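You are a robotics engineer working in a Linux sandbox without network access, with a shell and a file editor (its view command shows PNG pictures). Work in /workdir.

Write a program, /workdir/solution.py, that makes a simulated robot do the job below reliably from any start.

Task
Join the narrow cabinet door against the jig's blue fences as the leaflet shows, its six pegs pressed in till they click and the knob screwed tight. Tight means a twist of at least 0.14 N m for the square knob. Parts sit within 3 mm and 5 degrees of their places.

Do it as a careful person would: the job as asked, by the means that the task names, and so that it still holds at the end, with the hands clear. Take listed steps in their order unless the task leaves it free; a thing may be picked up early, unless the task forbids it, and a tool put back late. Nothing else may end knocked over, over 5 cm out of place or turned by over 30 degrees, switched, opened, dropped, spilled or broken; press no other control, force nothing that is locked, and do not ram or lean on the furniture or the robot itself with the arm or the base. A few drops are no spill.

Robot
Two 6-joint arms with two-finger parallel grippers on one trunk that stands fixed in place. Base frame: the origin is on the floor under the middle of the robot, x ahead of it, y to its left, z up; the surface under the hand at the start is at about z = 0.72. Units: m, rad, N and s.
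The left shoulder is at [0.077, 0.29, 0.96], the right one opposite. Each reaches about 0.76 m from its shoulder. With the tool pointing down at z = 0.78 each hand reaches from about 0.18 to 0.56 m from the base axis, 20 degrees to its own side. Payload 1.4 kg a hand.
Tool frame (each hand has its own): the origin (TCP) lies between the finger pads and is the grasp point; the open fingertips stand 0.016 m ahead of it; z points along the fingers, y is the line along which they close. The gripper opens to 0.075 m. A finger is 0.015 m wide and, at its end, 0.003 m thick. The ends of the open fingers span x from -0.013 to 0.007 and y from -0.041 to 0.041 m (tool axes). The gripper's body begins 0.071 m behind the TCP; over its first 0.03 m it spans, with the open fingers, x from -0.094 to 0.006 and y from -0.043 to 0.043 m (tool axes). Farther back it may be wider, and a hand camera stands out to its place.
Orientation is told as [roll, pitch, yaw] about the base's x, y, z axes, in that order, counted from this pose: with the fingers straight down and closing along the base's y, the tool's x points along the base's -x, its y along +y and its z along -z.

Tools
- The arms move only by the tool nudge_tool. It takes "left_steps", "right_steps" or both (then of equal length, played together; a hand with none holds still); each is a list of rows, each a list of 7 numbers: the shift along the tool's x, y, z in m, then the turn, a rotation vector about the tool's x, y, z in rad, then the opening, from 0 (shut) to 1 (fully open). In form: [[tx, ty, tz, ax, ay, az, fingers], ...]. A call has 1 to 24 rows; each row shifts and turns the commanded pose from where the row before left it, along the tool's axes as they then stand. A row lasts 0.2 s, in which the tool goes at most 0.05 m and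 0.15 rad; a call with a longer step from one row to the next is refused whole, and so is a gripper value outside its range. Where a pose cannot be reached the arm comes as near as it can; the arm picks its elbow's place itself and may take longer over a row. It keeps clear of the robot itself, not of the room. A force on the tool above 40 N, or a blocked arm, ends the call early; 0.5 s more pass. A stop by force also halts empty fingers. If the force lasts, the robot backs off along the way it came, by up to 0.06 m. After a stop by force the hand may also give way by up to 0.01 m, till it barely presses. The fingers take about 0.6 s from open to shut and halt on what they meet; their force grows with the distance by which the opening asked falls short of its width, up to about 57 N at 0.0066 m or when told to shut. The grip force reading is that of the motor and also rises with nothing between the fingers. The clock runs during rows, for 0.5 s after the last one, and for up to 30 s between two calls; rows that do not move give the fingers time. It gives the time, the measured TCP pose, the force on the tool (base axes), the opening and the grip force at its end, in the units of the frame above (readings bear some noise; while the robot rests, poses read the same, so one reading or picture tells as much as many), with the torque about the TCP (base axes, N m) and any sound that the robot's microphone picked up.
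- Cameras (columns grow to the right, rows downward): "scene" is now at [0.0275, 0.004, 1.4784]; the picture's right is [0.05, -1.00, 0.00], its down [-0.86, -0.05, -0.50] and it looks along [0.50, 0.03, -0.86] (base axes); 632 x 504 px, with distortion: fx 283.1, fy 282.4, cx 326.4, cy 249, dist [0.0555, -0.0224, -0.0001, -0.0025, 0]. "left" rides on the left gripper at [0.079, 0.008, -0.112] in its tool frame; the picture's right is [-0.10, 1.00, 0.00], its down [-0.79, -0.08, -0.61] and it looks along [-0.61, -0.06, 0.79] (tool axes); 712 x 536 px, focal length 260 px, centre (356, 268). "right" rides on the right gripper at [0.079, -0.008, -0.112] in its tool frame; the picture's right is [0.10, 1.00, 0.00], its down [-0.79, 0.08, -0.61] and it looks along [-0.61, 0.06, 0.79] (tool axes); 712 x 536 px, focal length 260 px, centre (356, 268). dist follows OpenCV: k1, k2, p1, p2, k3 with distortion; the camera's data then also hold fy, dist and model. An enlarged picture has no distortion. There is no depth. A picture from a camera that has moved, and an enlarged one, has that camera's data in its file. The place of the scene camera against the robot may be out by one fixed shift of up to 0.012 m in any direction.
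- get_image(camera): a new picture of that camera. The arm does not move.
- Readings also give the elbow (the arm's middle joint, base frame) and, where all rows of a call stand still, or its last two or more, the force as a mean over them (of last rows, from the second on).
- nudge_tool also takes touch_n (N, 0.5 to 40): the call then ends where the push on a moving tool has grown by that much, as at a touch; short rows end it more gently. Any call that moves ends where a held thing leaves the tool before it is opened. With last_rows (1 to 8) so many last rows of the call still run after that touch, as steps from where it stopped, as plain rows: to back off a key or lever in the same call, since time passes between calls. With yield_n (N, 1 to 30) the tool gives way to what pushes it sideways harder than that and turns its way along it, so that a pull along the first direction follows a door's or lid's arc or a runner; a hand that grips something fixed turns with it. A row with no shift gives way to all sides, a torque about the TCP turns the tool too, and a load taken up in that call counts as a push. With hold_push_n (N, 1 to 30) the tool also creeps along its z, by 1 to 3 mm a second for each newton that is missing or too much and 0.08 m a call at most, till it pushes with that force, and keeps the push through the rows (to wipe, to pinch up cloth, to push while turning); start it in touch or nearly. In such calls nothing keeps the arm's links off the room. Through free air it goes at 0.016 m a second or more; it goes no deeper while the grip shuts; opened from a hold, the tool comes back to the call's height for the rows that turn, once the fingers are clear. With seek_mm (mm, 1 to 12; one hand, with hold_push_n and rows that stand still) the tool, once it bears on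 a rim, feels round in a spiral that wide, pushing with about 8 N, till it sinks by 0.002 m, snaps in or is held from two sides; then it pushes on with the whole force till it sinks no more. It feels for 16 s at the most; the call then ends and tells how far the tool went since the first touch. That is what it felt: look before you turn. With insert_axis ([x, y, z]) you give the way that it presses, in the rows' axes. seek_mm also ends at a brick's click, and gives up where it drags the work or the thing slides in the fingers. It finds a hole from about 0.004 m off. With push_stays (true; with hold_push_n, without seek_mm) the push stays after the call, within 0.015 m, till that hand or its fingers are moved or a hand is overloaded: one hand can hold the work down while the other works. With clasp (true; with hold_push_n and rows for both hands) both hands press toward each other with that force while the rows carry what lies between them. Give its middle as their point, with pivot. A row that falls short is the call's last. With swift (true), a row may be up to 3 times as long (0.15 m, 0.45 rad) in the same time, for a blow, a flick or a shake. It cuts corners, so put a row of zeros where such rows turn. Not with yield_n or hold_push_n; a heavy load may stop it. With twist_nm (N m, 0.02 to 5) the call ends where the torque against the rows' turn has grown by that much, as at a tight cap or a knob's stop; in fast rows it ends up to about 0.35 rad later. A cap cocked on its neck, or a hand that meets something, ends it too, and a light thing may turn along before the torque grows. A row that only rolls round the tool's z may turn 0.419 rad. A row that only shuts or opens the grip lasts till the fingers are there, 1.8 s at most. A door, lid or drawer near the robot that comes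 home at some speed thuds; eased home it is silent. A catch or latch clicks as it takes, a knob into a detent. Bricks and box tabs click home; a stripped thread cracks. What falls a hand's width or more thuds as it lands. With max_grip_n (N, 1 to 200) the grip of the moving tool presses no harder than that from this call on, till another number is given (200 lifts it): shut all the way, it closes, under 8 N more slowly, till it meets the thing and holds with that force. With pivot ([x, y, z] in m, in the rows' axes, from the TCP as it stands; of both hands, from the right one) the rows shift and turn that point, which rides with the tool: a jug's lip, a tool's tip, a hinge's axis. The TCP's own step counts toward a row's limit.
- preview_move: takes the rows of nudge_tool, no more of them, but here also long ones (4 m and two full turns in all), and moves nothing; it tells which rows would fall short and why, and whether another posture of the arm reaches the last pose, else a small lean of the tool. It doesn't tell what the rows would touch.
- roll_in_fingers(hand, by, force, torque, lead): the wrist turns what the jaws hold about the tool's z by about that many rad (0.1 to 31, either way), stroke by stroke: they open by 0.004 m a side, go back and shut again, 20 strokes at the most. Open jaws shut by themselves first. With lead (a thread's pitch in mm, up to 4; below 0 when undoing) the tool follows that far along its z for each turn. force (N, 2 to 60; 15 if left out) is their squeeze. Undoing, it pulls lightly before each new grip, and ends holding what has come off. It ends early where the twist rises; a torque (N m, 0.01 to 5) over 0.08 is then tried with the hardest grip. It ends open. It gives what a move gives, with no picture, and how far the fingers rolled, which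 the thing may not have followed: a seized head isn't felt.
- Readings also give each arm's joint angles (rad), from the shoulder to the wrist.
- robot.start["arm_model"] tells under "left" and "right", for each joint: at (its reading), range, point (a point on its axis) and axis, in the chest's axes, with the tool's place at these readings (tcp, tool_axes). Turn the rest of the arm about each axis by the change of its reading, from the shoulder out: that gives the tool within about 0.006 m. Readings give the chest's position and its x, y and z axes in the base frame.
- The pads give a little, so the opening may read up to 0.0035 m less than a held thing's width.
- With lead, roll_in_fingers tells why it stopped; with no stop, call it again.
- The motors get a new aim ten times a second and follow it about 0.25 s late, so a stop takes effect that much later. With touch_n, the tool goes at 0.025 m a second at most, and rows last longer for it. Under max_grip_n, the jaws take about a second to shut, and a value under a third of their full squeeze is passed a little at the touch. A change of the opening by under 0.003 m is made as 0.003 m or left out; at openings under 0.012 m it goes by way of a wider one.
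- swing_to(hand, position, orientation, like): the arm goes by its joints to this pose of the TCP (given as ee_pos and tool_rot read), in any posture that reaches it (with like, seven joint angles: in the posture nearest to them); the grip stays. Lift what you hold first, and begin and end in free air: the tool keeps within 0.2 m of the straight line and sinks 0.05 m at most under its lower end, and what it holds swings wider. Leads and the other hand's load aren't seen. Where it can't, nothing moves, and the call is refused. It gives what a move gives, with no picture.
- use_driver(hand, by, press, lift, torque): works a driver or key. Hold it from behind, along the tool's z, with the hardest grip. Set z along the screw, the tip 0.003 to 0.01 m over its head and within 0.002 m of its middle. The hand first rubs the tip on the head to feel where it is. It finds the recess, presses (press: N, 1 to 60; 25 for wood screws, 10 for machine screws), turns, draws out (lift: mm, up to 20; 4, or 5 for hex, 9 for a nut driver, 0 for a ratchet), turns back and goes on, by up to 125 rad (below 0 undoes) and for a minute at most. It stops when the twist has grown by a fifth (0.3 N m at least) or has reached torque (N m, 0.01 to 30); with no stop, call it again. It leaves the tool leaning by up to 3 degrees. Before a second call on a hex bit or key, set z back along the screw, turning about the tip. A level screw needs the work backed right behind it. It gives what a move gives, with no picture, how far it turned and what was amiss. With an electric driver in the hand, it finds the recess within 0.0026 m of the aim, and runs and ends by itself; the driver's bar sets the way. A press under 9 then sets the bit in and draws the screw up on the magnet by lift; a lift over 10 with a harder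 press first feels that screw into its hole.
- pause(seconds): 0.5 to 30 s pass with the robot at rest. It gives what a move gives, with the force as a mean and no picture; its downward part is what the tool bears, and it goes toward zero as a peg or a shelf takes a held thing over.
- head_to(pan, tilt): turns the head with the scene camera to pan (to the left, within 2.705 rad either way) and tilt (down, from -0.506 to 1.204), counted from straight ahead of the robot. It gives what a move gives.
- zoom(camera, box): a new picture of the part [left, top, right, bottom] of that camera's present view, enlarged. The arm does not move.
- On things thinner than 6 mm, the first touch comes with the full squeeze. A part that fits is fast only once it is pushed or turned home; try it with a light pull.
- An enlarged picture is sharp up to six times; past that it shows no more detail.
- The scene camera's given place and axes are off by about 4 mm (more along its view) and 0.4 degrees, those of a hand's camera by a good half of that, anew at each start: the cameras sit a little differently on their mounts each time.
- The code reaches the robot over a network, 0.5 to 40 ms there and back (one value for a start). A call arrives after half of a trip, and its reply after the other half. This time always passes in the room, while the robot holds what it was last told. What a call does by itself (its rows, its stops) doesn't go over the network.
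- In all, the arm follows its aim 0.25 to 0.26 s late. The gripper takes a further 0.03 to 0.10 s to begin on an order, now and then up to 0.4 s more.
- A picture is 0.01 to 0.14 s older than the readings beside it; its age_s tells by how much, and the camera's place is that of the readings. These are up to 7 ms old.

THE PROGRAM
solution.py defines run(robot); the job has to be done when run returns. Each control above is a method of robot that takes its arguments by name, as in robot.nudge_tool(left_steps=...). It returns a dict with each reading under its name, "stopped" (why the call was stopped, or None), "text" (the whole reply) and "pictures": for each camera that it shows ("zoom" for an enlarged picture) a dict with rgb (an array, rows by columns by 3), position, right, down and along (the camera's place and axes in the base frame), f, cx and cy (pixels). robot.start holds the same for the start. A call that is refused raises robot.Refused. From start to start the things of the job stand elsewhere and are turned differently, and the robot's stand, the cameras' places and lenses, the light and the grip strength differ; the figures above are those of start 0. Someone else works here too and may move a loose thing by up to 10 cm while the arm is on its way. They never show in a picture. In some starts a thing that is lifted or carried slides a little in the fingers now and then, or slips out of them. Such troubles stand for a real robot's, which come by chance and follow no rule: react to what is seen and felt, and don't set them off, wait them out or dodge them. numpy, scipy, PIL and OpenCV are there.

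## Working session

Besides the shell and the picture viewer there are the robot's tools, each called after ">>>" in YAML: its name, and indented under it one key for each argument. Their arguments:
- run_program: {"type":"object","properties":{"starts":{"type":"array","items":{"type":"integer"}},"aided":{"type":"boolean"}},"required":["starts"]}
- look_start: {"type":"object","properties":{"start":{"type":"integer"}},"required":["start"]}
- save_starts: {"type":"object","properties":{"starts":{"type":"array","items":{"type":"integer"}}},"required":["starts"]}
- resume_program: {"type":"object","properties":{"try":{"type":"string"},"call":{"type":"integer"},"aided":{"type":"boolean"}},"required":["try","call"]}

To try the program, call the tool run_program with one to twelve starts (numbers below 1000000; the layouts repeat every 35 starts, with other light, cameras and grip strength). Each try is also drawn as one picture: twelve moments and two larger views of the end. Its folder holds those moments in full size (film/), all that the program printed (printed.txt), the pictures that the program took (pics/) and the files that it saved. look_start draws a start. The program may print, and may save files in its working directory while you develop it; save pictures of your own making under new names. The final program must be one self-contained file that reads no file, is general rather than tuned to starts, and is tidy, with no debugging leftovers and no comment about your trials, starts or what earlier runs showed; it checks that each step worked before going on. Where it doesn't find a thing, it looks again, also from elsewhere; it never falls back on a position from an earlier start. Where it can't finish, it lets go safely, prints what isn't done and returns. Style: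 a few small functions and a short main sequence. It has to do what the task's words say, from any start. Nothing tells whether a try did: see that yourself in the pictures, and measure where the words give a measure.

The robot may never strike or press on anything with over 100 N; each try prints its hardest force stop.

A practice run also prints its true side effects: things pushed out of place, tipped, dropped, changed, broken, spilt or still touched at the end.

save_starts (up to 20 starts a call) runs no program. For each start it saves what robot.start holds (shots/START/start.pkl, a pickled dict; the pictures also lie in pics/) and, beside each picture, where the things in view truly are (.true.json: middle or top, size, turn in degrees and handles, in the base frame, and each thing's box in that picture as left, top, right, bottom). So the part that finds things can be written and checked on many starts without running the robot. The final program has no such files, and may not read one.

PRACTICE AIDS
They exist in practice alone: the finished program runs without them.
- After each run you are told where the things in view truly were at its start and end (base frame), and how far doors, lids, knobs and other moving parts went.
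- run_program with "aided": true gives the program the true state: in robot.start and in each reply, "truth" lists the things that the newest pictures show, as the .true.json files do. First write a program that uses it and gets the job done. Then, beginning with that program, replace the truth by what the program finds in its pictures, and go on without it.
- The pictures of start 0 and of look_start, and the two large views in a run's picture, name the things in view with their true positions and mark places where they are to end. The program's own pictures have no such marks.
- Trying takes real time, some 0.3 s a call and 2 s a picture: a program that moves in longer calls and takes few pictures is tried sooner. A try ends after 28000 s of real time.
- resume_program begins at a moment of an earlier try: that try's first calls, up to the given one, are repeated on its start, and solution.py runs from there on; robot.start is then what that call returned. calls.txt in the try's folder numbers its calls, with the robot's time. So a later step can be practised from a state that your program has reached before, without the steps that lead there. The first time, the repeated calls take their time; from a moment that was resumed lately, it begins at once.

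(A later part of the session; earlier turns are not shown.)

```bash
cd /workdir && cat src/20_fit* src/30_find*
```

```text
# ---------------------------------------------------------------- matching shapes to pictures

GLARE = np.log(200 + 40)


def facing_of(normals):
    return np.round(np.arctan2(normals[..., 1], normals[..., 0]) * 8 / np.pi).astype(int) % 8


def gradients(tone):
    """The slope of the colour that changes most, and for eight directions whether it faces about that way."""
    dx, dy = (cv2.Sobel(tone, cv2.CV_32F, *order) / 8 for order in ((1, 0), (0, 1)))
    channel = (dx ** 2 + dy ** 2).argmax(2)[..., None]
    dx, dy = (np.take_along_axis(d, channel, 2)[..., 0] for d in (dx, dy))
    angle = np.arctan2(dy, dx)
    return dx, dy, [np.abs(wrap(angle - k * np.pi / 8, np.pi)) < 0.36 for k in range(8)]


class Picture:
    """A picture with its lens, and the pose that the robot tells for its camera."""

    def __init__(self, data):
        self.rgb, self.f, self.centre = data["rgb"], data["f"], np.array([data["cx"], data["cy"]])
        self.size = np.array(self.rgb.shape[1::-1])
        self.told = pose(data["position"],
                         Rotation.from_matrix(np.c_[data["right"], data["down"], data["along"]]).as_matrix())
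        self.tone = cv2.GaussianBlur(np.log(self.rgb.astype(np.float32) + 40), (0, 0), 0.9)

    def distances(self):
        """For each of eight directions, how many pixels it is to the next edge that faces about that way."""
        dx, dy, facing = gradients(self.tone)
        edges = cv2.Canny(np.int16(dx * 8000), np.int16(dy * 8000), 120, 240, L2gradient=True) > 0
        return np.array([cv2.distanceTransform(np.uint8(~(edges & way)), cv2.DIST_L2, 3) for way in facing])

    def pixels(self, camera, points):
        seen = apply(inverse(camera), points)
        return seen[..., :2] / seen[..., 2:].clip(0.005) * self.f + self.centre

    def within(self, pixels, margin=3):
        return ((pixels > margin) & (pixels < self.size - 1 - margin)).all(-1)

    def find_edges(self, pixels, normals, reach):
        """For each pixel: how far along its normal the likeliest edge is, how strong, and if glare may hide it."""
        steps = np.arange(-reach - 2.0, reach + 3)
        line = pixels[:, None] + normals[:, None] * steps[:, None]
        along = normals[:, None, ::-1] * (1, -1)
        profile = sum(cv2.remap(self.tone, (line + along * k).astype(np.float32), None, cv2.INTER_LINEAR,
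                                borderMode=cv2.BORDER_REPLICATE) for k in (-1.5, 0, 1.5)) / 3
        slope = norm(profile[:, 2:] - profile[:, :-2]) / 2
        before, here, after = slope[:, :-2], slope[:, 1:-1], slope[:, 2:]
        merit = np.sqrt(here) * (here > before) * (here >= after) * np.exp(-0.8 * (steps[2:-2] / reach) ** 2)
        best = np.arange(len(pixels)), merit.argmax(1)
        bend = np.minimum(before[best] - 2 * here[best] + after[best], -1e-9)
        offset = steps[2:-2][best[1]] + ((before[best] - after[best]) / bend / 2).clip(-1, 1)
        return offset, here[best] * (merit[best] > 0), profile[:, np.abs(steps) < 2].min((1, 2)) > GLARE


def spread(*sigmas):
    """A square root of a twist's covariance, without the directions that are fixed."""
    return np.diag(sigmas)[:, np.array(sigmas) > 0]


def sliding(shift, angle):
    return spread(shift, shift, 0, 0, 0, angle)


def tumbling(thing, shift):
    """A spread in all six ways, each of which moves the thing's corners by about this much."""
    half = np.ptp(thing.shape.bounds, axis=0) / 2
    return block_diag(shift * np.eye(3), thing.pose[:3, :3] * shift / np.sqrt(half @ half - half ** 2))


FIXED = np.zeros((6, 0))


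class Fit:
    """Moves a camera and some things, each within its spread, till their edges lie on those in the pictures.

    The camera sits at `mount` on a carrier; `loose` pairs things with spreads; `cover` only hides edges.  The
    things of the `group` may besides move as one, within the spread `play`.
    """

    def __init__(self, pictures, carrier, mount, doubt, loose, cover=(), group=(), play=FIXED):
        self.pictures, self.mount, self.cover, self.group = pictures, mount, list(cover), list(group)
        self.things = [thing for thing, _ in loose]
        self.starts = [carrier] + [thing.pose for thing in self.things]
        roots = block_diag(doubt, play, *[root for _, root in loose])
        doubt, self.play, *roots = roots.reshape(len(loose) + 2, 6, -1)
        self.roots = [doubt] + [root + self.shared(thing) for root, thing in zip(roots, self.things)]
        self.guess = np.zeros(doubt.shape[1])
        self.information = np.eye(doubt.shape[1])
        self.matches, self.overall, self.contrast = [0.0] * len(self.things), 0.0, 0.0

    def shared(self, thing):
        """The spread that the thing has from its group."""
        if thing not in self.group:
            return 0.0
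        lever = thing.place - np.mean([member.place for member in self.group], 0)
        return np.vstack([self.play[:3] + np.cross(self.play[3:].T, lever).T, self.play[3:]])

    def poses(self):
        return [twisted(T, root @ self.guess) for T, root in zip(self.starts, self.roots)]

    def move_group(self):
        for thing, T in [(thing, twisted(thing.pose, self.shared(thing) @ self.guess)) for thing in self.group]:
            thing.pose = T

    def visible(self):
        carrier, *poses = self.poses()
        eye = (carrier @ self.mount)[:3, 3]
        blockers = [(t.shape, T) for t, T in zip(self.things, poses)] + [(t.shape, t.pose) for t in self.cover]
        result = []
        for thing, T in zip(self.things, poses):
            chosen = np.flatnonzero(thing.shape.outline(apply(inverse(T), eye)))
            sight = (T[:3, 3] - eye) / norm(T[:3, 3] - eye)
            for shape, at in blockers:
                if norm(np.cross(at[:3, 3] - eye, sight)) < shape.radius + 2 * thing.shape.radius:
                    back = inverse(at)
                    chosen = chosen[~shape.hides(apply(back @ T, thing.shape.points[chosen]), apply(back, eye))]
            result.append(chosen)
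        return result

    def project(self, picture, visible):
        """Pixels, normals, sizes of a mm in pixels, owners and derivatives by the guess of the edge points."""
        carrier, *poses = self.poses()
        camera, parts = carrier @ self.mount, []
        for k, (thing, T, chosen) in enumerate(zip(self.things, poses, visible)):
            points = apply(T, thing.shape.points[chosen])
            seen = apply(inverse(camera), points)
            depth = seen[:, 2:].clip(0.005)
            scale = picture.f / depth
            by_place = (camera[:3, :2].T - (seen[:, :2] / depth)[..., None] * camera[:3, 2]) * scale[..., None]
            tangents = np.einsum("nij,nj->ni", by_place, thing.shape.tangents[chosen] @ T[:3, :3].T)
            slope = 0
            for index, origin, sign in ((0, carrier, -1), (k + 1, T, 1)):
                by_turn = np.cross((points - origin[:3, 3])[:, None], by_place)
                slope = slope + sign * np.concatenate([by_place, by_turn], 2) @ self.roots[index]
            pixels = picture.pixels(camera, points)
            keep = picture.within(pixels) & (seen[:, 2] > 0.02) & (norm(tangents) * thing.shape.gaps[chosen] > 3)
            normals = tangents[:, ::-1] * (1, -1) / norm(tangents).clip(1e-9)[:, None]
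            parts.append([a[keep] for a in (pixels, normals, scale[:, 0] / 1000, np.full(len(keep), k), slope)])
        return [np.concatenate(column) for column in zip(*parts)]

    def search(self, tries=1000):
        """Annealed random search over the whole spread, in the first picture."""
        picture = self.pictures[0]
        pixels, normals, _, owner, slope = self.project(picture, self.visible())
        if len(pixels) < 10:
            return self
        share = np.bincount(owner)[owner] ** -0.5
        some = RANDOM.choice(len(pixels), min(300, len(pixels)), replace=False, p=share / share.sum())
        pixels, normals, slope = pixels[some], normals[some], slope[some]
        facing, distances = facing_of(normals), picture.distances
        across = np.einsum("ni,nik->nk", normals, slope)
        stiffness = across.T @ across / len(across)
        guesses = RANDOM.normal(size=(tries, len(self.guess))) * 1.3
        guesses[0] = self.guess
        for blur in np.geomspace(max(3.0, np.trace(stiffness) ** 0.5 / 2.5), 2, 9):
            moved = pixels + ((guesses - self.guess) @ slope.reshape(-1, len(self.guess)).T).reshape(tries, -1, 2)
            column, row = moved.clip(0, picture.size - 1).round().astype(int).transpose(2, 0, 1)
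            closeness = np.exp(-0.5 * (distances[facing, row, column] / blur) ** 2).mean(1)
            score = 70 * closeness - 0.5 * (guesses ** 2).sum(1)
            best = guesses[score.argmax()]
            odds = np.exp((score - score.max()) / 2.5)
            step = np.linalg.cholesky(np.linalg.inv(4 * np.eye(len(best)) + 1.5 * stiffness / blur ** 2))
            guesses = guesses[RANDOM.choice(tries, tries, p=odds / odds.sum())]
            guesses += RANDOM.normal(size=guesses.shape) @ step.T
            guesses[0] = best
        self.guess = best
        return self

    def refine(self, reaches=(7, 5, 4, 3, 3)):
        """Robust least squares on the nearest edges; also tells how much of each thing lies on an edge."""
        for count, reach in enumerate(reaches):
            if count % 2 == 0:
                visible = self.visible()
            rows = []
            for picture in self.pictures:
                pixels, normals, scale, owner, slope = self.project(picture, visible)
                if len(pixels):
                    rows.append((*picture.find_edges(pixels, normals, reach), np.hypot(0.5, 0.15 * scale), owner,
                                 np.einsum("ni,nik->nk", normals, slope)))
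            if not rows:
                return self
            offset, strength, glare, noise, owner, slope = (np.concatenate(column) for column in zip(*rows))
            trust = ((strength - 0.012) / 0.025).clip(0, 1)
            change = np.zeros_like(self.guess)
            for _ in range(4):
                miss = offset - slope @ change
                weight = trust / (noise ** 2 + miss ** 2 * (3 / reach) ** 2) / 6
                self.information = np.eye(len(change)) + slope.T @ (slope * weight[:, None])
                change = np.linalg.solve(self.information, slope.T @ (weight * offset) - self.guess)
            self.guess = self.guess + change
        on_edge = (strength > 0.018) & (np.abs(offset - slope @ change) < 2 * noise)
        due = np.where(glare & ~on_edge, 0.3, 1)
        self.matches = [on_edge[owner == k].sum() / max(20, due[owner == k].sum()) for k in range(len(self.things))]
        self.overall, self.contrast = on_edge.sum() / max(60, due.sum()), np.median(strength)
        return self

    def keep(self):
        """Gives the things their fitted poses and returns the carrier's."""
        carrier, *poses = self.poses()
        for thing, T, match in zip(self.things, poses, self.matches):
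            thing.pose, thing.match = T, match
        return carrier

    def kept(self):
        """The first thing, in its fitted pose."""
        self.keep()
        return self.things[0]

# ---------------------------------------------------------------- finding things with the head camera

REGION = box(0.17, 0.83, -0.6, 0.6, TABLE, TABLE + 0.03)
CELL, MARGIN, FALLEN = 0.0025, 160, 0.019
GOOD_MATCH = {"panel": 0.53, "knob": 0.53}


def evenly(rows, count):
    return rows[np.linspace(0, len(rows) - 1, count).astype(int)]


def mosaic(tiles):
    """Enlarged pictures from one place, joined into one picture."""
    f = np.mean([tile["f"] for tile in tiles])
    corners = [((0, 0), tile["rgb"].shape[1::-1]) - np.array([tile["cx"], tile["cy"]]) for tile in tiles]
    corners = np.vstack([c * f / tile["f"] for c, tile in zip(corners, tiles)])
    centre, size = -corners.min(0), tuple(int(n) for n in np.ptp(corners, axis=0))
    total, weight = 0, 1e-6
    for tile in tiles:
        scale = f / tile["f"]
        warp = np.c_[scale * np.eye(2), centre - scale * np.array([tile["cx"], tile["cy"]])]
        inner = np.pad(np.ones(np.array(tile["rgb"].shape[:2]) - 6, np.uint8), 3)
        share = cv2.warpAffine(cv2.distanceTransform(inner, cv2.DIST_L1, 3).clip(0, 12), warp, size)[..., None]
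        total = total + share * cv2.warpAffine(tile["rgb"], warp, size, flags=cv2.INTER_CUBIC)
        weight = weight + share
    return Picture({**tiles[0], "rgb": np.uint8(total / weight), "f": f, "cx": centre[0], "cy": centre[1]})


class Overview:
    """A picture of the table from high up, and the search for things in it."""

    def __init__(self, picture, camera, cover, left=1.0):
        self.picture, self.camera, self.cover, self.left, self.maps = picture, camera, list(cover), left, {}
        self.xs, self.ys = (np.arange(REGION[0, k] - 0.03, REGION[-1, k], CELL / 2) for k in (0, 1))

    def open_view(self):
        """Which pixels no cover takes up."""
        mask = np.uint8(self.picture.rgb.any(2))
        for thing in self.cover:
            for solid in thing.shape.solids:
                corners = self.picture.pixels(self.camera, apply(thing.pose, solid))
                cv2.fillConvexPoly(mask, cv2.convexHull(np.int32(corners.clip(-9999, 9999))), 0)
        return cv2.erode(mask, np.ones((5, 5)))

    def from_above(self, image, height):
        points = np.stack(np.broadcast_arrays(self.xs, self.ys[:, None], TABLE + height), -1)
        return cv2.remap(image, self.picture.pixels(self.camera, points).astype(np.float32), None, cv2.INTER_LINEAR)

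    def edge_map(self, height):
        """Seen from straight above at this height: how near each cell is to an edge, for eight directions."""
        if height not in self.maps:
            dx, dy, facing = gradients(self.from_above(self.picture.tone, height))
            strength = ((np.hypot(dx, dy) - 0.012) / 0.04).clip(0, 1)
            near = np.array([cv2.blur(cv2.dilate(strength * way, np.ones((3, 3))), (3, 3)) for way in facing])
            near = np.where(self.from_above(self.open_view, height), near, 0.2)
            self.maps[height] = np.pad(np.uint16(100 * near[:, ::2, ::2]), ((0, 0), (MARGIN, MARGIN), (MARGIN, MARGIN)))
        return self.maps[height]

    def candidates(self, kind, count):
        """The poses on the table in which the outer edges of the shape's upper faces lie best on edges."""
        shape = SHAPES[kind]
        beside = (shape.points[:, None] + ring(0.0025, 0, corners=4)[:4]) * (1, 1, 0)
        rims = np.all([shape.distance(beside + z * UP) > 0 for z in (0.0095, 0.018)], 0)
        upper = np.maximum(shape.one[:, 2], shape.other[:, 2]) > 0.99
        sides = [np.flatnonzero(upper & rim) for rim in rims.T]
        sides = np.array([evenly(side, 16) for side in sides])
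        heights = np.array([0.0125, 0.019, 0.0245])[np.digitize(shape.points[sides, 2], (0.016, 0.022))]
        rows, columns = len(self.ys[::2]), len(self.xs[::2])
< truncated lines 283-308 >
... jig):
        fits = [self.fit("leaflet", jig.pose @ flat(x, y), sliding(0.025, 0.12)).search().refine()
                for x in (0.07, 0.11, 0.15) for y in (-0.21, -0.16, -0.11)]
        return max(fits, key=lambda fit: fit.matches[0]).kept()

    def find_parts(self, wanted, known):
        """The best matches, as many of each kind as wanted, that overlap neither each other nor known things."""
        options, eye = [], self.camera[:3, 3]
        for kind in set(wanted):
            root = sliding(0.002, 0.002 / SHAPES[kind].radius)
            for T in self.candidates(kind, wanted.count(kind) + len(known) + 7):
                ray = T[:3, 3] + 0.016 * UP - eye
                ground = min(BOARD, ground_under(ray_at(eye, ray, BOARD + 0.016), known))
                T = pose(ray_at(eye, ray, ground + 0.016) - 0.016 * UP, T[:3, :3])
                options += [self.fit(kind, T @ flat(0, 0, 0, yaw), root).refine().kept()
                            for yaw in ((0, np.pi) if kind == "stile" else (0,))]
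        found = []
        for thing in sorted(options, key=lambda t: -t.match * t.shape.radius ** 0.15):
            if thing.kind.endswith("rail") and (thing.kind == "knob rail") != self.has_stud(thing):
                continue
            lacking = [other.kind for other in found].count(thing.kind) < wanted.count(thing.kind)
            if (lacking and thing.match > GOOD_MATCH.get(thing.kind, 0.67) and thing.place[1] < self.left
                    and not any(overlap(thing, other) for other in found + known)):
                found.append(thing)
        return found

    def traced(self, thing):
        """Where the thing's visible edges lie in the map at the fallen things' height: direction, row and column."""
        chosen = Fit([], self.camera, np.eye(4), FIXED, [(thing, FIXED)]).visible()[0]
        points, tangents = thing.shape.points[chosen], thing.shape.tangents[chosen]
        points, ends = self.on_map(thing, points), self.on_map(thing, points + 0.001 * tangents)
        return np.c_[facing_of(np.cross(ends - points, UP)), np.round(points[:, 1::-1]).astype(int)]

    def on_map(self, thing, points):
        eye, corner = self.camera[:3, 3], (self.xs[0], self.ys[0], 0)
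        return (ray_at(eye, apply(thing.pose, points) - eye, TABLE + FALLEN) - corner) / CELL + MARGIN

    def clues(self, known):
        """Maps of the edges that no known thing explains, and a last one of where the colour is the door's."""
        edges = self.edge_map(FALLEN)
        explained = np.zeros(edges.shape, bool)
        for thing in known:
            explained[tuple(self.traced(thing).clip(0, np.array(edges.shape) - 1).T)] = True
        pale = self.from_above(((0.25 - norm(self.hue - np.float32((0.04, 0.07)))) / 0.12).clip(0, 1), FALLEN)[::2, ::2]
        edges = np.where(maximum_filter(explained, 3, mode="wrap"), edges.clip(max=20), edges)
        return np.vstack([edges, np.pad(np.uint16(100 * pale), MARGIN)[None]])

    def signs(self, thing):
        """The cells of those maps in which the thing shows: sixty for its edges, the others for its face."""
        edges, points = self.traced(thing), thing.shape.points
        face = self.on_map(thing, points[np.abs(points[:, 2] - 0.019) < 0.0005] * (0.5, 0.85, 1))
        face = np.c_[np.full(len(face), 8), np.round(face[:, 1::-1]).astype(int)]
        return np.vstack([evenly(edges, 60), evenly(face, 0 if thing.kind == "knob" else 20)])

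    def covers_board(self, part):
        return self.clues([])[tuple(self.signs(part)[60:].T)].mean() > 70

    def find_fallen(self, kind, places, rivals, known):
        """The best match, if any is good, for a thing that has come to rest near one of the places in any way."""
        clues, guesses = self.clues(known), []
        for place, axes in itertools.product(places, fallen_axes(kind)):
            middle = np.r_[place[:2].clip(REGION[0, :2], REGION[-1, :2]), TABLE + FALLEN]
            T = pose(middle - axes @ np.mean(SHAPES[kind].bounds, 0), axes)
            scores = sum(clues[k, j - 50:j + 50, i - 50:i + 50] for k, j, i in self.signs(Thing(kind, T)))
            j, i = np.unravel_index(scores.argmax(), scores.shape)
            guesses.append((int(scores.max()), shifted(T, (CELL * (i - 50), CELL * (j - 50), 0))))
        things = rivals + [self.rested(Thing(kind, T @ flat(0, 0, 0, np.pi * (kind == "stile") * count)), known)
                           for count, (_, T) in enumerate(sorted(guesses, key=lambda guess: -guess[0])[:24])]
        merits = [thing.match + clues[tuple(self.signs(thing).T)].mean() / 100 + 0.06 * lies_flat(thing.pose)
                  for thing in things]
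        debug("fallen", self, list(zip(merits, things)))
        return [things[np.argmax(merits)]] if max(merits) > 1.15 else []

    def rested(self, thing, known):
        """The thing fitted in all six ways, so that it still rests on something."""
        for shift in (0.003, 0.0015, 0.0003):
            fit = self.fit(thing.kind, self.settled(thing, known), tumbling(thing, shift), more_cover=known)
            thing = fit.search(400).refine().kept()
        level = flat(*thing.place[:2], min(BOARD, ground_under(thing.place, known)), heading(thing.pose))
        if thing.pose[2, 2] > 0.998 and abs(level[2, 3] - thing.place[2]) < 0.003:
            root = sliding(0.001, 0.001 / thing.shape.radius)
            return self.fit(thing.kind, level, root, more_cover=known).refine().kept()
        return thing

    def settled(self, thing, known):
        """The thing's pose, moved along the line of sight till it rests on something."""
        sight = (thing.place - self.camera[:3, 3]) / norm(thing.place - self.camera[:3, 3])
        poses = shifted(thing.pose, np.outer(np.arange(-0.05, 0.05, 0.001), sight))
        sunk = clearance(poses, thing.shape.skin, 0.0, [*known, TABLE_TOP]) < -0.0012
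        return poses[max(0, np.r_[sunk, True].argmax() - 2)]

    def still_there(self, thing, things):
        """Whether the thing lies about where it did; its pose is then made exact."""
        others, root = [other for other in things if other is not thing], sliding(0.002, 0.002 / thing.shape.radius)
        fit = self.fit(thing.kind, thing.pose, root, more_cover=others).search().refine()
        thing.pose = fit.poses()[1]
        return fit.matches[0] > GOOD_MATCH.get(thing.kind, 0.67)

    def has_stud(self, rail):
        spots = apply(rail.pose, np.vstack([ring(radius, z) for radius in (0.5, 1.5, 3) for z in (19, 23, 27)]) / 1000)
        pixels = self.picture.pixels(self.camera, spots).astype(np.float32)
        tones = cv2.remap(self.picture.tone, pixels[None], None, cv2.INTER_LINEAR)[0]
        return np.ptp(tones, axis=0).max() > 0.25

    def hue(self):
        """Red over green and green over blue, judged against the grey table."""
        tone = np.log(cv2.GaussianBlur(self.picture.rgb.astype(np.float32), (0, 0), 0.8) + 8)
        hue = tone[..., :2] - tone[..., 1:]
        return hue - np.median(hue[(norm(hue) < 0.25) & (self.open_view > 0)], 0)

    def table_edge(self, start, outward):
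        """Where the grey of the table, or the view of it, ends on the way outward from the start."""
        across = np.cross(UP, outward) * np.linspace(-0.14, 0.14, 40)[:, None]
        line = start + np.outer(np.arange(0, 0.35, 0.002), outward)
        pixels = self.picture.pixels(self.camera, line[:, None] + across).astype(np.float32)
        other = np.where(self.open_view, self.hue.sum(2) > 0.17, 1).astype(np.float32)
        off = cv2.remap(other, pixels, None, cv2.INTER_NEAREST, borderValue=1).mean(1) > 0.8
        return line[np.r_[off[:-1], True].argmax()]

    def walnut(self):
        """How much each pixel has the pegs' colour."""
        hue = self.hue
        return ((hue[..., 0] - 0.7 * np.abs(hue[..., 1] - 0.5 * hue[..., 0]) - 0.04) / 0.13).clip(0, 1) * self.open_view

    def blobs(self, distance):
        """How much each pixel is the middle of a walnut spot as large as a peg's head at this distance."""
        size = 0.007 * self.picture.f / distance
        spot, around = (cv2.GaussianBlur(self.walnut, (0, 0), share * size) for share in (0.5, 1.6))
        return size, spot - around

    def find_pegs(self, count, known):
        (size, blobs), found = self.blobs(self.camera[2, 3] - TABLE), []
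        for _ in range(count + 20):
            row, column = np.unravel_index(blobs.argmax(), blobs.shape)
            if blobs[row, column] < 0.2:
                break
            cv2.circle(blobs, (int(column), int(row)), int(1.8 * size), 0, -1)
            peg = self.peg_at(np.array([column, row]), known)
            apart = all(norm(peg.place - other.place) > 0.011 for other in found + known)
            if peg.match > 0.64 and peg.place[1] < self.left and apart:
                found.append(peg)
        return sorted(found, key=lambda peg: -peg.match)[:count]

    def peg_near(self, place, known):
        size, blobs = self.blobs(norm(place - self.camera[:3, 3]))
        pixels = np.stack(np.indices(blobs.shape)[::-1], -1)
        blobs = blobs * np.exp(-(norm(pixels - self.picture.pixels(self.camera, place)) / size / 2) ** 2)
        return self.peg_at(pixels[np.unravel_index(blobs.argmax(), blobs.shape)], known)

    def peg_at(self, pixel, known):
        """The peg that best explains the colour and the edges here; a knot in the wood has no sharp outline."""
        options = [option for place, ways in peg_poses(self.camera[:3, 3], self.ray(pixel), known)
                   for option in self.walnut_likeness(place, ways, known)]
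        pegs = []
        for likeness, T in sorted(options, key=lambda pair: -pair[0])[:3]:
            peg, root = Thing("peg", T), sliding(0.0015, 0.1)
            if in_valley(peg.place, known):
                T, root = self.settled(peg, known), np.c_[root, np.r_[0, 0, 0, 0.2 * T[:3, 1]]]
            fit = self.fit("peg", T, root, more_cover=known).search(150).refine((3, 3, 2))
            peg, knot = fit.kept(), T[2, 3] > BOARD + 0.01 and fit.contrast < 0.11
            peg.match = 0.6 * likeness + 0.4 * fit.matches[0] - 0.2 * knot
            pegs.append(peg)
        return max(pegs, key=lambda peg: peg.match)

    def ray(self, pixels):
        return (pixels - self.picture.centre) / self.picture.f @ self.camera[:3, :2].T + self.camera[:3, 2]

    def walnut_likeness(self, place, ways, known):
        """For each way a peg may be turned: how well its outline near this place covers the colour, and its pose."""
        eye, middle = self.camera[:3, 3], self.picture.pixels(self.camera, place)
        scale = norm(place - eye) / self.picture.f / 0.0004
        cells = np.indices((40, 40))[::-1].reshape(2, -1).T * 3 - 58.5
        grid = ray_at(eye, self.ray(middle + cells / scale), place[2])
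        shown = np.float32(cv2.resize(np.uint8(~hidden(grid, eye, known)).reshape(40, 40), (120, 120)))
        patch = cv2.warpAffine(self.walnut, np.c_[scale * np.eye(2), 59.5 - scale * middle], (120, 120)) * shown
        count = shown.sum() + 1
        centred = patch - shown * patch.sum() / count
        for axes, unlikely in ways:
            outline = np.zeros((100, 100), np.float32)
            for solid in SHAPES["peg"].solids[:1 if axes[2, 2] > 0.9 else 2]:
                corners = (self.picture.pixels(self.camera, place + solid @ axes.T) - middle) * scale + 49.5
                cv2.fillConvexPoly(outline, cv2.convexHull(np.int32(corners.round())), 1)
            area = cv2.matchTemplate(shown, outline, cv2.TM_CCORR).clip(0.4 * outline.sum())
            scores = cv2.matchTemplate(centred, outline, cv2.TM_CCORR) / np.sqrt(area * (1 - area / count).clip(0.5))
            _, best, _, corner = cv2.minMaxLoc(scores / (norm(centred.ravel()) + 1e-6))
            yield (best - unlikely - 2 * max(0.0, patch.mean() - 0.2),
                   pose(ray_at(eye, self.ray(middle + (np.array(corner) - 10) / scale), place[2]), axes))


def fallen_axes(kind):
    """The ways in which a part may lean on something, or the knob may topple."""
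    if kind == "knob":
        return [turn(yaw * DEG * UP) @ turn((0, lean * DEG, 0)) for lean in (0, 73, 180) for yaw in range(0, 360, 10)]
    size = np.ptp(SHAPES[kind].bounds, axis=0)
    leans = [turn((a / size[1], b / size[0], 0)) for a, b in itertools.product(np.arange(-2, 3) * 0.013, repeat=2)]
    return [turn(yaw * UP) @ lean for lean in leans for yaw in np.arange(0, np.pi, 0.004 / SHAPES[kind].radius)]


def ray_at(eye, ray, height):
    return eye + ray * (height - eye[2]) / ray[..., 2:]


def ground_under(place, things):
    """The height of the highest surface at this place."""
    line = np.c_[np.tile(place[:2], (40, 1)), TABLE + 0.001 * np.arange(40) + 0.0005]
    inside = np.any([thing.shape.distance(apply(inverse(thing.pose), line)) < 0 for thing in [*things, TABLE_TOP]], 0)
    return line[inside, 2].max(initial=TABLE - 0.0005) + 0.0005


def hidden(points, eye, things):
    """Which of the points lie behind one of the things."""
    result = np.zeros(len(points), bool)
    for thing in things:
        if norm(thing.place - np.mean(points, 0)) < thing.shape.radius + 0.1:
            result |= thing.shape.hides(apply(inverse(thing.pose), points), apply(inverse(thing.pose), eye))
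    return result


def in_valley(place, known):
    """Whether the place is over a panel, round whose raised field a peg may come to rest in any way."""
    panels = [thing for thing in known if thing.kind == "panel"]
    return any((np.abs(apply(inverse(panel.pose), place)[:2]) < (0.024, 0.053)).all() for panel in panels)


def peg_poses(eye, ray, known):
    """Where a peg seen along this ray may rest, in which ways it may be turned there, and how unlikely each is."""
    known = [thing for thing in known if thing.kind != "peg"]
    ground = ground_under(ray_at(eye, ray, TABLE + 0.007), known)
    ground = ground_under(ray_at(eye, ray, ground + 0.007), known)
    place, holders = ray_at(eye, ray, ground + 0.007), [thing for thing in known if thing.kind == "holder"]
    unlikely = 0.25 * (ground_under(place, holders) > BOARD)
    angles = (90, 65, 120, 150) if in_valley(place, known) else (90,)
    yield place, [(turn(yaw * DEG * UP) @ turn((0, -angle * DEG, 0)), unlikely)
                  for angle in angles for yaw in range(0, 360, 15)]
    yield ray_at(eye, ray, ground + 0.005), [(FINGERS_DOWN, unlikely)]
    for thing in known:
        for hole in apply(thing.pose, thing.shape.holes):
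            if norm(np.cross(hole + 0.006 * UP - eye, ray)) < 0.008 * norm(ray):
                yield hole + 0.005 * UP, [(np.eye(3), 0.0)]


def overlap(one, other):
    for a, b in ((one, other), (other, one)):
        inner = apply(inverse(b.pose) @ a.pose, a.shape.skin * 0.85 + a.shape.skin.mean(0) * 0.15)
        if b.shape.distance(inner).min() < -0.001:
            return True
    return False
```

```bash
cd /workdir && sed -n 68,100p src/30_find.py; cat src/40_arm.py
```

```text
        sides = np.array([evenly(side, 16) for side in sides])
        heights = np.array([0.0125, 0.019, 0.0245])[np.digitize(shape.points[sides, 2], (0.016, 0.022))]
        rows, columns = len(self.ys[::2]), len(self.xs[::2])
        best, best_yaw = np.zeros((rows, columns)), np.zeros((rows, columns))
        limit = {"jig": 0.2, "knob": np.pi / 4}.get(kind, np.pi / 2)
        for yaw in np.arange(-limit, limit, 0.0035 / shape.radius):
            offsets = np.round(apply(flat(0, 0, 0, yaw), shape.points[sides])[..., :2] / CELL).astype(int) + MARGIN
            facing = facing_of(apply(flat(0, 0, 0, yaw + np.pi / 2), shape.tangents[sides]))
            score = np.prod([sum((self.edge_map(z)[k, j:j + rows, i:i + columns] for (i, j), k, z in zip(*side)), 100)
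                             for side in zip(offsets, facing, heights)], 0, float)
            best_yaw[score > best] = yaw
            best = np.maximum(best, score)
        for _ in range(count):
            j, i = np.unravel_index(best.argmax(), best.shape)
            cv2.circle(best, (int(i), int(j)), 7, 0, -1)
            yield flat(self.xs[2 * i], self.ys[2 * j], TABLE, best_yaw[j, i])

    def fit(self, kind, T, root, doubt=FIXED, more_cover=()):
        return Fit([self.picture], self.camera, np.eye(4), doubt, [(Thing(kind, T), root)], [*self.cover, *more_cover])

    def find_jig(self):
        """Finds the jig and, by its known size, the true height and tilt of the camera."""
        fits = [self.fit("jig", T, sliding(0.008, 0.015), spread(0, 0, 0.008, 0.006, 0.006, 0)).search().refine()
                for T in self.candidates("jig", 4)]
        fit = max(fits, key=lambda fit: fit.matches[0])
        self.camera, self.maps = fit.keep(), {}
        return fit.things[0]

    def find_leaflet(self, jig):
        fits = [self.fit("leaflet", jig.pose @ flat(x, y), sliding(0.025, 0.12)).search().refine()
                for x in (0.07, 0.11, 0.15) for y in (-0.21, -0.16, -0.11)]
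        return max(fits, key=lambda fit: fit.matches[0]).kept()


# ---------------------------------------------------------------- an arm, and how it differs from its readings

JOINTS = [0, 1, 3, 4, 5, 6]
USUAL_ERRORS = np.r_[[0] * 6, 0, 1, 11, 15, [0] * 8, 2.2, 1.3, 0.4, 0.2, 1.2, 0.6, [0] * 6] / 1000
ERROR_SIZES = np.r_[[40] * 6, 4, 4, 8, 8, 9, 9, 9, 15, 15, 1, 1, 1, [0.6] * 6, 1, 1, 1, 3, 3, 3] / 1000
PLAY = 0.0023
FRICTION_LAG = np.array([1.0, 5.5, 5.0, 8.0, 8.0, 8.0]) / 1000
FLEX = np.array([0, 0.3, 1.5, 11, 15, 0]) / 1000
GIVE = FLEX + 1 / np.array([200, 500, 340, 18, 18, 18])
BENT_ELBOW = 0.6
READING_NOISE = np.r_[[0.0003] * 3, [0.001] * 3]


def read_pose(reply, side):
    axes = Rotation.from_euler("xyz", reply[side + "_tool_rot"]).as_matrix() @ FINGERS_DOWN
    return pose(reply[side + "_ee_pos"], axes)


def straight(*corners):
    """Poses close together on straight lines through the corners."""
    poses = [corners[0]]
    for corner in corners[1:]:
        leg = twist_to(poses[-1], corner)
        count = int(max(norm(leg[:3]) / 0.008, norm(leg[3:]) / 0.05)) + 2
        poses += list(twisted(poses[-1], np.outer(np.arange(1, count + 1) / count, leg)))
    return np.array(poses)


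class Linkage:
    """The arm's joints, with a Kalman filter on its errors.

    The errors are: six joint offsets, four sags under gravity, the base's shift and tilt, the tool's shift, six
    backlashes, and a twist that holds only near the present pose.  `taut` tells which way each backlash is taken up.
    """

    def __init__(self, start, side):
        model = start["arm_model"][side]
        self.zero, self.limits = np.array(model["at"])[JOINTS], np.array(model["range"])[JOINTS].T + [[0.03], [-0.03]]
        self.limits[0, 2] = 0.36
        self.pivots = np.array(model["point"])[JOINTS] + start["chest position"]
        self.axes = np.array(model["axis"])[JOINTS]
        self.axes /= norm(self.axes)[:, None]
        self.tool = pose(np.add(model["tcp"], start["chest position"]),
                         Rotation.from_matrix(np.transpose(model["tool_axes"])).as_matrix())
        self.errors, self.covariance, self.taut = USUAL_ERRORS, np.diag(ERROR_SIZES ** 2), np.zeros(6)

    def chain(self, q):
        """The tool's pose as it would be read, its twist for each joint, and the joints' places."""
        T, pivots, axes = pose(np.zeros((*q.shape[:-1], 3))), [], []
        for k, (pivot, axis) in enumerate(zip(self.pivots, self.axes)):
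            pivots.append(T[..., :3, :3] @ pivot + T[..., :3, 3])
            axes.append(T[..., :3, :3] @ axis)
            R = turn((q[..., k, None] - self.zero[k]) * axis)
            T = T @ pose(pivot - R @ pivot, R)
        T, pivots, axes = T @ self.tool, np.stack(pivots, -2), np.stack(axes, -2)
        return T, np.concatenate([np.cross(axes, T[..., None, :3, 3] - pivots), axes], -1).swapaxes(-1, -2), pivots

    def gravity(self, q):
        """Roughly the torques that the links' weights put on the four middle joints."""
        T, twists, pivots = self.chain(q)
        centres = [(pivots[..., k, :] + pivots[..., k + 1, :]) / 2 for k in (1, 2, 3)]
        centres += [pivots[..., 5, :], (T @ (-0.044, 0, -0.09, 1))[..., :3]]
        weights = 9.81 * np.array([1.3, 1.0, 0.45, 0.4, 0.6])
        return np.stack([sum(w * (np.cross(UP, c - pivots[..., j, :]) * twists[..., 3:, j]).sum(-1)
                             for c, w in zip(centres[j - 1:], weights[j - 1:])) for j in range(1, 5)], -1)

    def true(self, q):
        """The tool's true pose at these readings, and its twists for each error."""
        torques = self.gravity(q)
        bent = q + self.errors[:6]
        bent[..., 1:5] += self.errors[6:10] * torques
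        T, twists, _ = self.chain(bent)
        slope = np.zeros((*q.shape[:-1], 6, len(self.errors)))
        slope[..., :6], slope[..., 6:10] = twists, twists[..., 1:5] * torques[..., None, :]
        slope[..., :5, 10:15], slope[..., :3, 15:18] = np.eye(5), T[..., :3, :3]
        slope[..., 18:24], slope[..., 24:] = -twists * self.taut, np.eye(6)
        for k in (0, 1):
            slope[..., :3, 13 + k] = np.cross(np.eye(3)[k], T[..., :3, 3] - self.pivots[0])
        return twisted(T, slope[..., 10:] @ self.errors[10:]), slope

    def solve(self, targets, seed=None, rounds=18):
        """The readings that bring the tool to the targets, and by how much (m) they miss."""
        if seed is None:
            wrist = targets[..., :3, 3] - 0.19 * targets[..., :3, 2] - self.pivots[0]
            seed = np.zeros((*targets.shape[:-2], 6)) + (0, 0.6, 1.6, 0.6, 1.57, 0)
            seed[..., 0] = self.axes[0, 2] * np.arctan2(wrist[..., 1], wrist[..., 0])
        q, scale = np.zeros((*targets.shape[:-2], 6)) + seed, np.r_[1, 1, 1, 0.15, 0.15, 0.15]
        for _ in range(rounds):
            T, slope = self.true(q)
            miss, twists = twist_to(T, targets) * scale, slope[..., :6] * scale[:, None]
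            if norm(miss).max() < 2e-5:
                break
            pull = np.einsum("...ij,...i->...j", twists, miss)
            free = ~((q <= self.limits[0]) & (pull < 0) | (q >= self.limits[1]) & (pull > 0))
            twists = twists * free[..., None, :]
            damping = (2e-5 + 0.2 * norm(miss) ** 2 / (norm(miss) + 0.01))[..., None, None] * np.eye(6)
            step = np.linalg.solve(twists.swapaxes(-1, -2) @ twists + damping, (pull * free)[..., None])[..., 0]
            q = (q + step).clip(*self.limits)
        return q, norm(miss)

    def forget_local(self, travel):
        kept = np.r_[np.ones(24), np.full(6, np.exp(-travel / 0.15))]
        self.errors = self.errors * kept
        self.covariance = self.covariance * np.outer(kept, kept) + np.diag((1 - kept ** 2) * ERROR_SIZES ** 2)

    def doubt(self, q):
        slope = self.true(q)[1]
        return np.linalg.cholesky(slope @ self.covariance @ slope.T + np.diag(READING_NOISE ** 2))

    def learn(self, q, fit):
        """Takes in what a fit that began with doubt(q) has found out about the tool's pose."""
        gain = self.covariance @ self.true(q)[1].T @ np.linalg.inv(fit.roots[0][:, :6]).T
        self.errors = self.errors + gain @ fit.guess[:6]
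        self.covariance = self.covariance - gain @ (np.eye(6) - np.linalg.inv(fit.information)[:6, :6]) @ gain.T


class Arm(Linkage):
    """An arm's moves and pictures. `held` is the thing in its fingers, `hold` the tool's pose in that thing's frame."""

    def __init__(self, robot, side):
        super().__init__(robot.start, side)
        self.robot, self.side, self.sign = robot, side, 1 if side == "left" else -1
        self.q, self.opening, self.held, self.hold, self.origin = self.zero, 0.075, None, None, None
        self.parking = pose((0.15, 0.55 * self.sign, 1.02), tool_axes(0.9 * self.sign, 0))
        self.view, self.clicked, self.stopped = Picture(robot.start["pictures"][side]), False, ""
        self.note(robot.start)
        self.command = self.read
        self.mount = inverse(self.read) @ self.view.told

    def note(self, reply):
        self.reply, self.read = reply, read_pose(reply, self.side)
        self.width, self.force = reply[self.side + "_width"], np.array(reply[self.side + "_ft_force"])
        q = self.readings_for(self.read, np.array(reply[self.side + "_joint angles"])[JOINTS])
        self.clicked |= "snap" in reply["text"]
        self.forget_local(0.25 * norm(q - self.q))
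        self.q, self.taut = q, (self.taut + (q - self.q) / PLAY).clip(-1, 1)

    def readings_for(self, T, q, damping=1e-3):
        for _ in range(2):
            there, twists, _ = self.chain(q)
            q = q + np.linalg.solve(twists.T @ twists + damping * np.eye(6), twists.T @ twist_to(there, T))
        return q

    @property
    def pose(self):
        return self.true(self.q)[0]

    def send(self, commands, **options):
        """Plays poses, as the robot would read them, row by row; tells whether all were played."""
        self.stopped = ""
        for first in range(0, len(commands), 24):
            poses = np.array([self.command, *commands[first:first + 24]])
            steps = twist_to(np.eye(4), inverse(poses[:-1]) @ poses[1:])
            rows = [[*step, float(self.opening / 0.075)] for step in steps.tolist()]
            self.note(self.robot.nudge_tool(**{self.side + "_steps": rows}, **options))
            self.command = poses[-1]
            if self.reply["stopped"] or "out of reach" in self.reply["text"]:
                self.stopped = self.reply["stopped"] or "out of reach"
                self.swing(self.read)
                if self.held and "left the tool" in self.stopped:
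                    self.lose()
                return False
        return True

    def lose(self):
        thing, self.held = self.held, None
        thing.pose = self.pose @ inverse(self.hold)
        raise Trouble(f"the {thing.kind} has slipped out of the fingers")

    def play(self, commands, pace, **options):
        """Goes through these joint commands, easing in and out."""
        poses = np.array([self.command, *self.chain(np.array(commands))[0]])
        legs = twist_to(poses[:-1], poses[1:])
        time = np.r_[0, np.cumsum(np.maximum(norm(legs[:, :3]) / 0.046, norm(legs[:, 3:]) / 0.138) / pace + 1e-9)]
        count = int(np.ceil(time[-1] + 1.2))
        speeds = np.minimum(np.minimum(np.arange(count) + 0.6, np.arange(count)[::-1] * 0.5 + 0.25), 1)
        at = np.interp(np.cumsum(speeds) / speeds.sum() * time[-1], time, np.arange(len(time)))
        leg = at.astype(int).clip(0, len(legs) - 1)
        poses = twisted(poses[leg], legs[leg] * (at - leg)[:, None])
        return self.send([*poses, poses[-1]], **options)

    @property
    def lead(self):
        """How far each joint's command is ahead of its reading."""
        return self.readings_for(self.command, self.q, 1e-7) - self.q

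    def follow(self, path, pace, **options):
        """Goes through these joint readings, with each joint's command ahead by its friction and backlash."""
        lead, taut, commands = self.lead, self.taut, []
        for q, step in zip(path, np.diff([self.q, *path], axis=0)):
            lead, taut = (lead + 6 * step).clip(-FRICTION_LAG, FRICTION_LAG), (taut + step / PLAY).clip(-1, 1)
            commands.append(q + lead + (taut - self.taut) * self.errors[18:24])
        arrived = self.play(commands, pace, **options)
        if arrived:
            self.taut = taut
        return arrived

    def move(self, *targets, pace=0.4, **options):
        """Straight lines of the tool through the targets."""
        path, miss = self.solve(straight(self.pose, *targets)[1:], self.q)
        if miss.max() > 0.006:
            raise Trouble("the way is out of reach")
        return self.follow(path, pace, **options)

    def rise(self, height, pace=0.4):
        """Straight up. Near full stretch, where the force reading stops free moves, an empty hand leans outward."""
        outward = np.cross(self.pose[:3, 3] - self.pivots[0], UP)
        leans = np.linspace(0, 0 if self.held else min(4 * height, 0.45), 8)
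        targets = twisted(shifted(self.pose, height * UP), np.outer(leans, np.r_[0, 0, 0, outward / norm(outward)]))
        ends, miss = self.solve(targets, self.q)
        target = targets[(ends[:, 2].clip(max=BENT_ELBOW) - 20 * miss - 0.1 * leans).argmax()]
        for _ in range(3):
            if self.follow(self.solve(straight(self.pose, target)[1:], self.q)[0], pace):
                return

    def park(self):
        for _ in range(5):
            if self.pose[2, 3] < TABLE + 0.14:
                self.rise(TABLE + 0.16 - self.pose[2, 3], 0.8)
            elif self.swing(self.parking):
                return
        raise Trouble(f"the {self.side} arm does not get clear of the table")

    def shift(self, by, stride=0.003, **options):
        """A small move by the three big joints alone, which stick and slip less than those of the wrist."""
        slope, count = self.true(self.q)[1][:3, :3], int(norm(by) / stride) + 1
        step = np.r_[np.linalg.solve(slope.T @ slope + 2e-4 * np.eye(3), slope.T @ by), 0, 0, 0]
        way = np.sign(step) * (np.abs(step) > 0.0005)
        start = self.q + way * FRICTION_LAG + np.abs(way) * (way - self.taut) * self.errors[18:24]
        return self.send(self.chain(start + np.outer(np.r_[1:count + 1, count] / count, step))[0], **options)

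    def miss(self, target, point=(0, 0, 0)):
        """The way from a point that rides on the tool to where it is with the tool at the target."""
        return apply(target, point) - apply(self.pose, point)

    def bearing(self, point):
        """Where a point that rides on the tool is, with the links bent by the upward force on it."""
        twists = self.true(self.q)[1][:3, 1:5]
        return apply(self.pose, point) + twists @ (FLEX[1:5] * twists[2] * max(0.0, self.force[2] - 1))

    def creep(self, spot, point=(0, 0, 0), force=8, tolerance=0.0005):
        """Brings a point of the tool down to the spot in small steps, or till it clicks, strays or pushes this hard.

        Once it bears, the commands of all joints lead so that the push stays upright, by little more than is felt.
        """
        command, level, pushed = self.q + self.lead, self.bearing(point)[2], max(0.0, self.force[2])
        for count in range(80):
            at, twists = self.bearing(point), self.true(self.q)[1][:3, :6]
            debug("press", self, spot - at)
            bears, aside = np.clip((self.force[2] - 2) / 3, 0, 1), norm((spot - at)[:2])
            if norm(spot - at) < tolerance + 0.00003 * count or self.force[2] > force:
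                return
            if bears > 0.4 and (at[2] < spot[2] + tolerance or aside > 0.007):
                return
            level = np.clip(level + bears * (at[2] - level), at[2] - 0.004, at[2] + 0.004)
            down = min(level - spot[2], 2.2 * tolerance if aside < 2.2 * tolerance and bears < 0.5 else 0.0004)
            steps = np.linalg.solve(twists[:, :3].T @ twists[:, :3] + 2e-4 * np.eye(3), twists[:, :3].T)
            gains = 0.25 * bears + (1 - bears) * np.array([0.7, 0.6, 0.25])
            command[:3] += gains * (steps @ (np.r_[spot[:2], level] - at).clip(-0.004, 0.004)) - steps[:, 2] * down
            more = np.clip(max(0.0, self.force[2]) * 1.25 + 3 - pushed, -1.6, 1.6 * bears)
            command, level, pushed = command - more * GIVE * twists[2], level - down, pushed + more
            if not self.send([self.chain(command)[0]] * 2):
                raise Trouble("the hand was stopped on its way down")
            if "snap" in self.reply["text"]:
                return

    def drag(self, targets, push):
        """Presses down along the targets; the soft arm is sent further till it gets there or slips off."""
        way = self.miss(targets[-1]) * (1, 1, 0)
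        self.move(*targets, pace=0.12, hold_push_n=push, insert_axis=(-self.read[2, :3]).tolist())
        for _ in range(4):
            miss = self.miss(targets[-1])
            debug("dragging", miss * 1000, self.force)
            if miss @ way < 0.004 * norm(way) or miss[2] > 0.0055 or self.stopped:
                break
            self.send(shifted(self.command, np.outer((0.3, 0.6, 0.6), miss * (1, 1, 0))), hold_push_n=push,
                      insert_axis=(-self.read[2, :3]).tolist())
        self.swing(self.read)

    def ease(self):
        """Takes the push off the tool."""
        self.play([self.q + FLEX * self.true(self.q)[1][2, :6] * max(0.0, self.force[2])], 0.2)

    def grip(self, opening, **options):
        self.opening = min(opening, 0.075)
        self.send([self.command] * 2, **options)

    def swing(self, T):
        """Goes by the robot's own way to a pose as it is read, which also renews the record of the command."""
        self.note(self.robot.swing_to(
            hand=self.side, position=T[:3, 3].tolist(), like=np.insert(self.q, 2, 0).tolist(),
            orientation=Rotation.from_matrix(T[:3, :3] @ FINGERS_DOWN).as_euler("xyz").tolist()))
        self.command = self.read if self.reply["stopped"] else T
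        return not self.reply["stopped"]

    def picture(self, points=None, margin=0.02):
        """A picture of the hand's camera, enlarged around the points if there are any."""
        if points is None:
            return Picture(self.robot.get_image(camera=self.side)["pictures"][self.side])
        view, camera = self.view, self.pose @ self.mount
        pixels = view.pixels(camera, points).clip(0, view.size)
        half = np.ptp(pixels, axis=0) / 2 + margin * view.f / norm(points.mean(0) - camera[:3, 3])
        half = view.size / 2 * np.clip((2 * half / view.size).max(), 1 / 6, 1)
        middle = ((pixels.min(0) + pixels.max(0)) / 2).clip(half, view.size - half)
        return Picture(self.zoom(middle - half, middle + half))

    def zoom(self, low, high):
        return self.robot.zoom(camera=self.side, box=np.r_[low, high].tolist())["pictures"]["zoom"]

    def wide_picture(self):
        """The part of the view that the fingers leave free, finer than a plain picture shows it."""
        corners = itertools.product((0.02, 0.33, 0.64), (0, 0.31))
        return mosaic([self.zoom(self.view.size * corner, self.view.size * np.add(corner, 0.34)) for corner in corners])

    def find_mount(self):
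        """The open fingertips show how the camera sits on the hand."""
        picture = self.picture(apply(self.pose, OPEN_TIPS.points), 0.008)
        fit = Fit([picture], self.mount, np.eye(4), spread(*[0.0025] * 3, *[0.004] * 3),
                  [(Thing("tips", np.eye(4), OPEN_TIPS), FIXED)]).search().refine()
        if fit.matches[0] > 0.8:
            self.mount = fit.keep()
        return fit.matches[0] > 0.8
```

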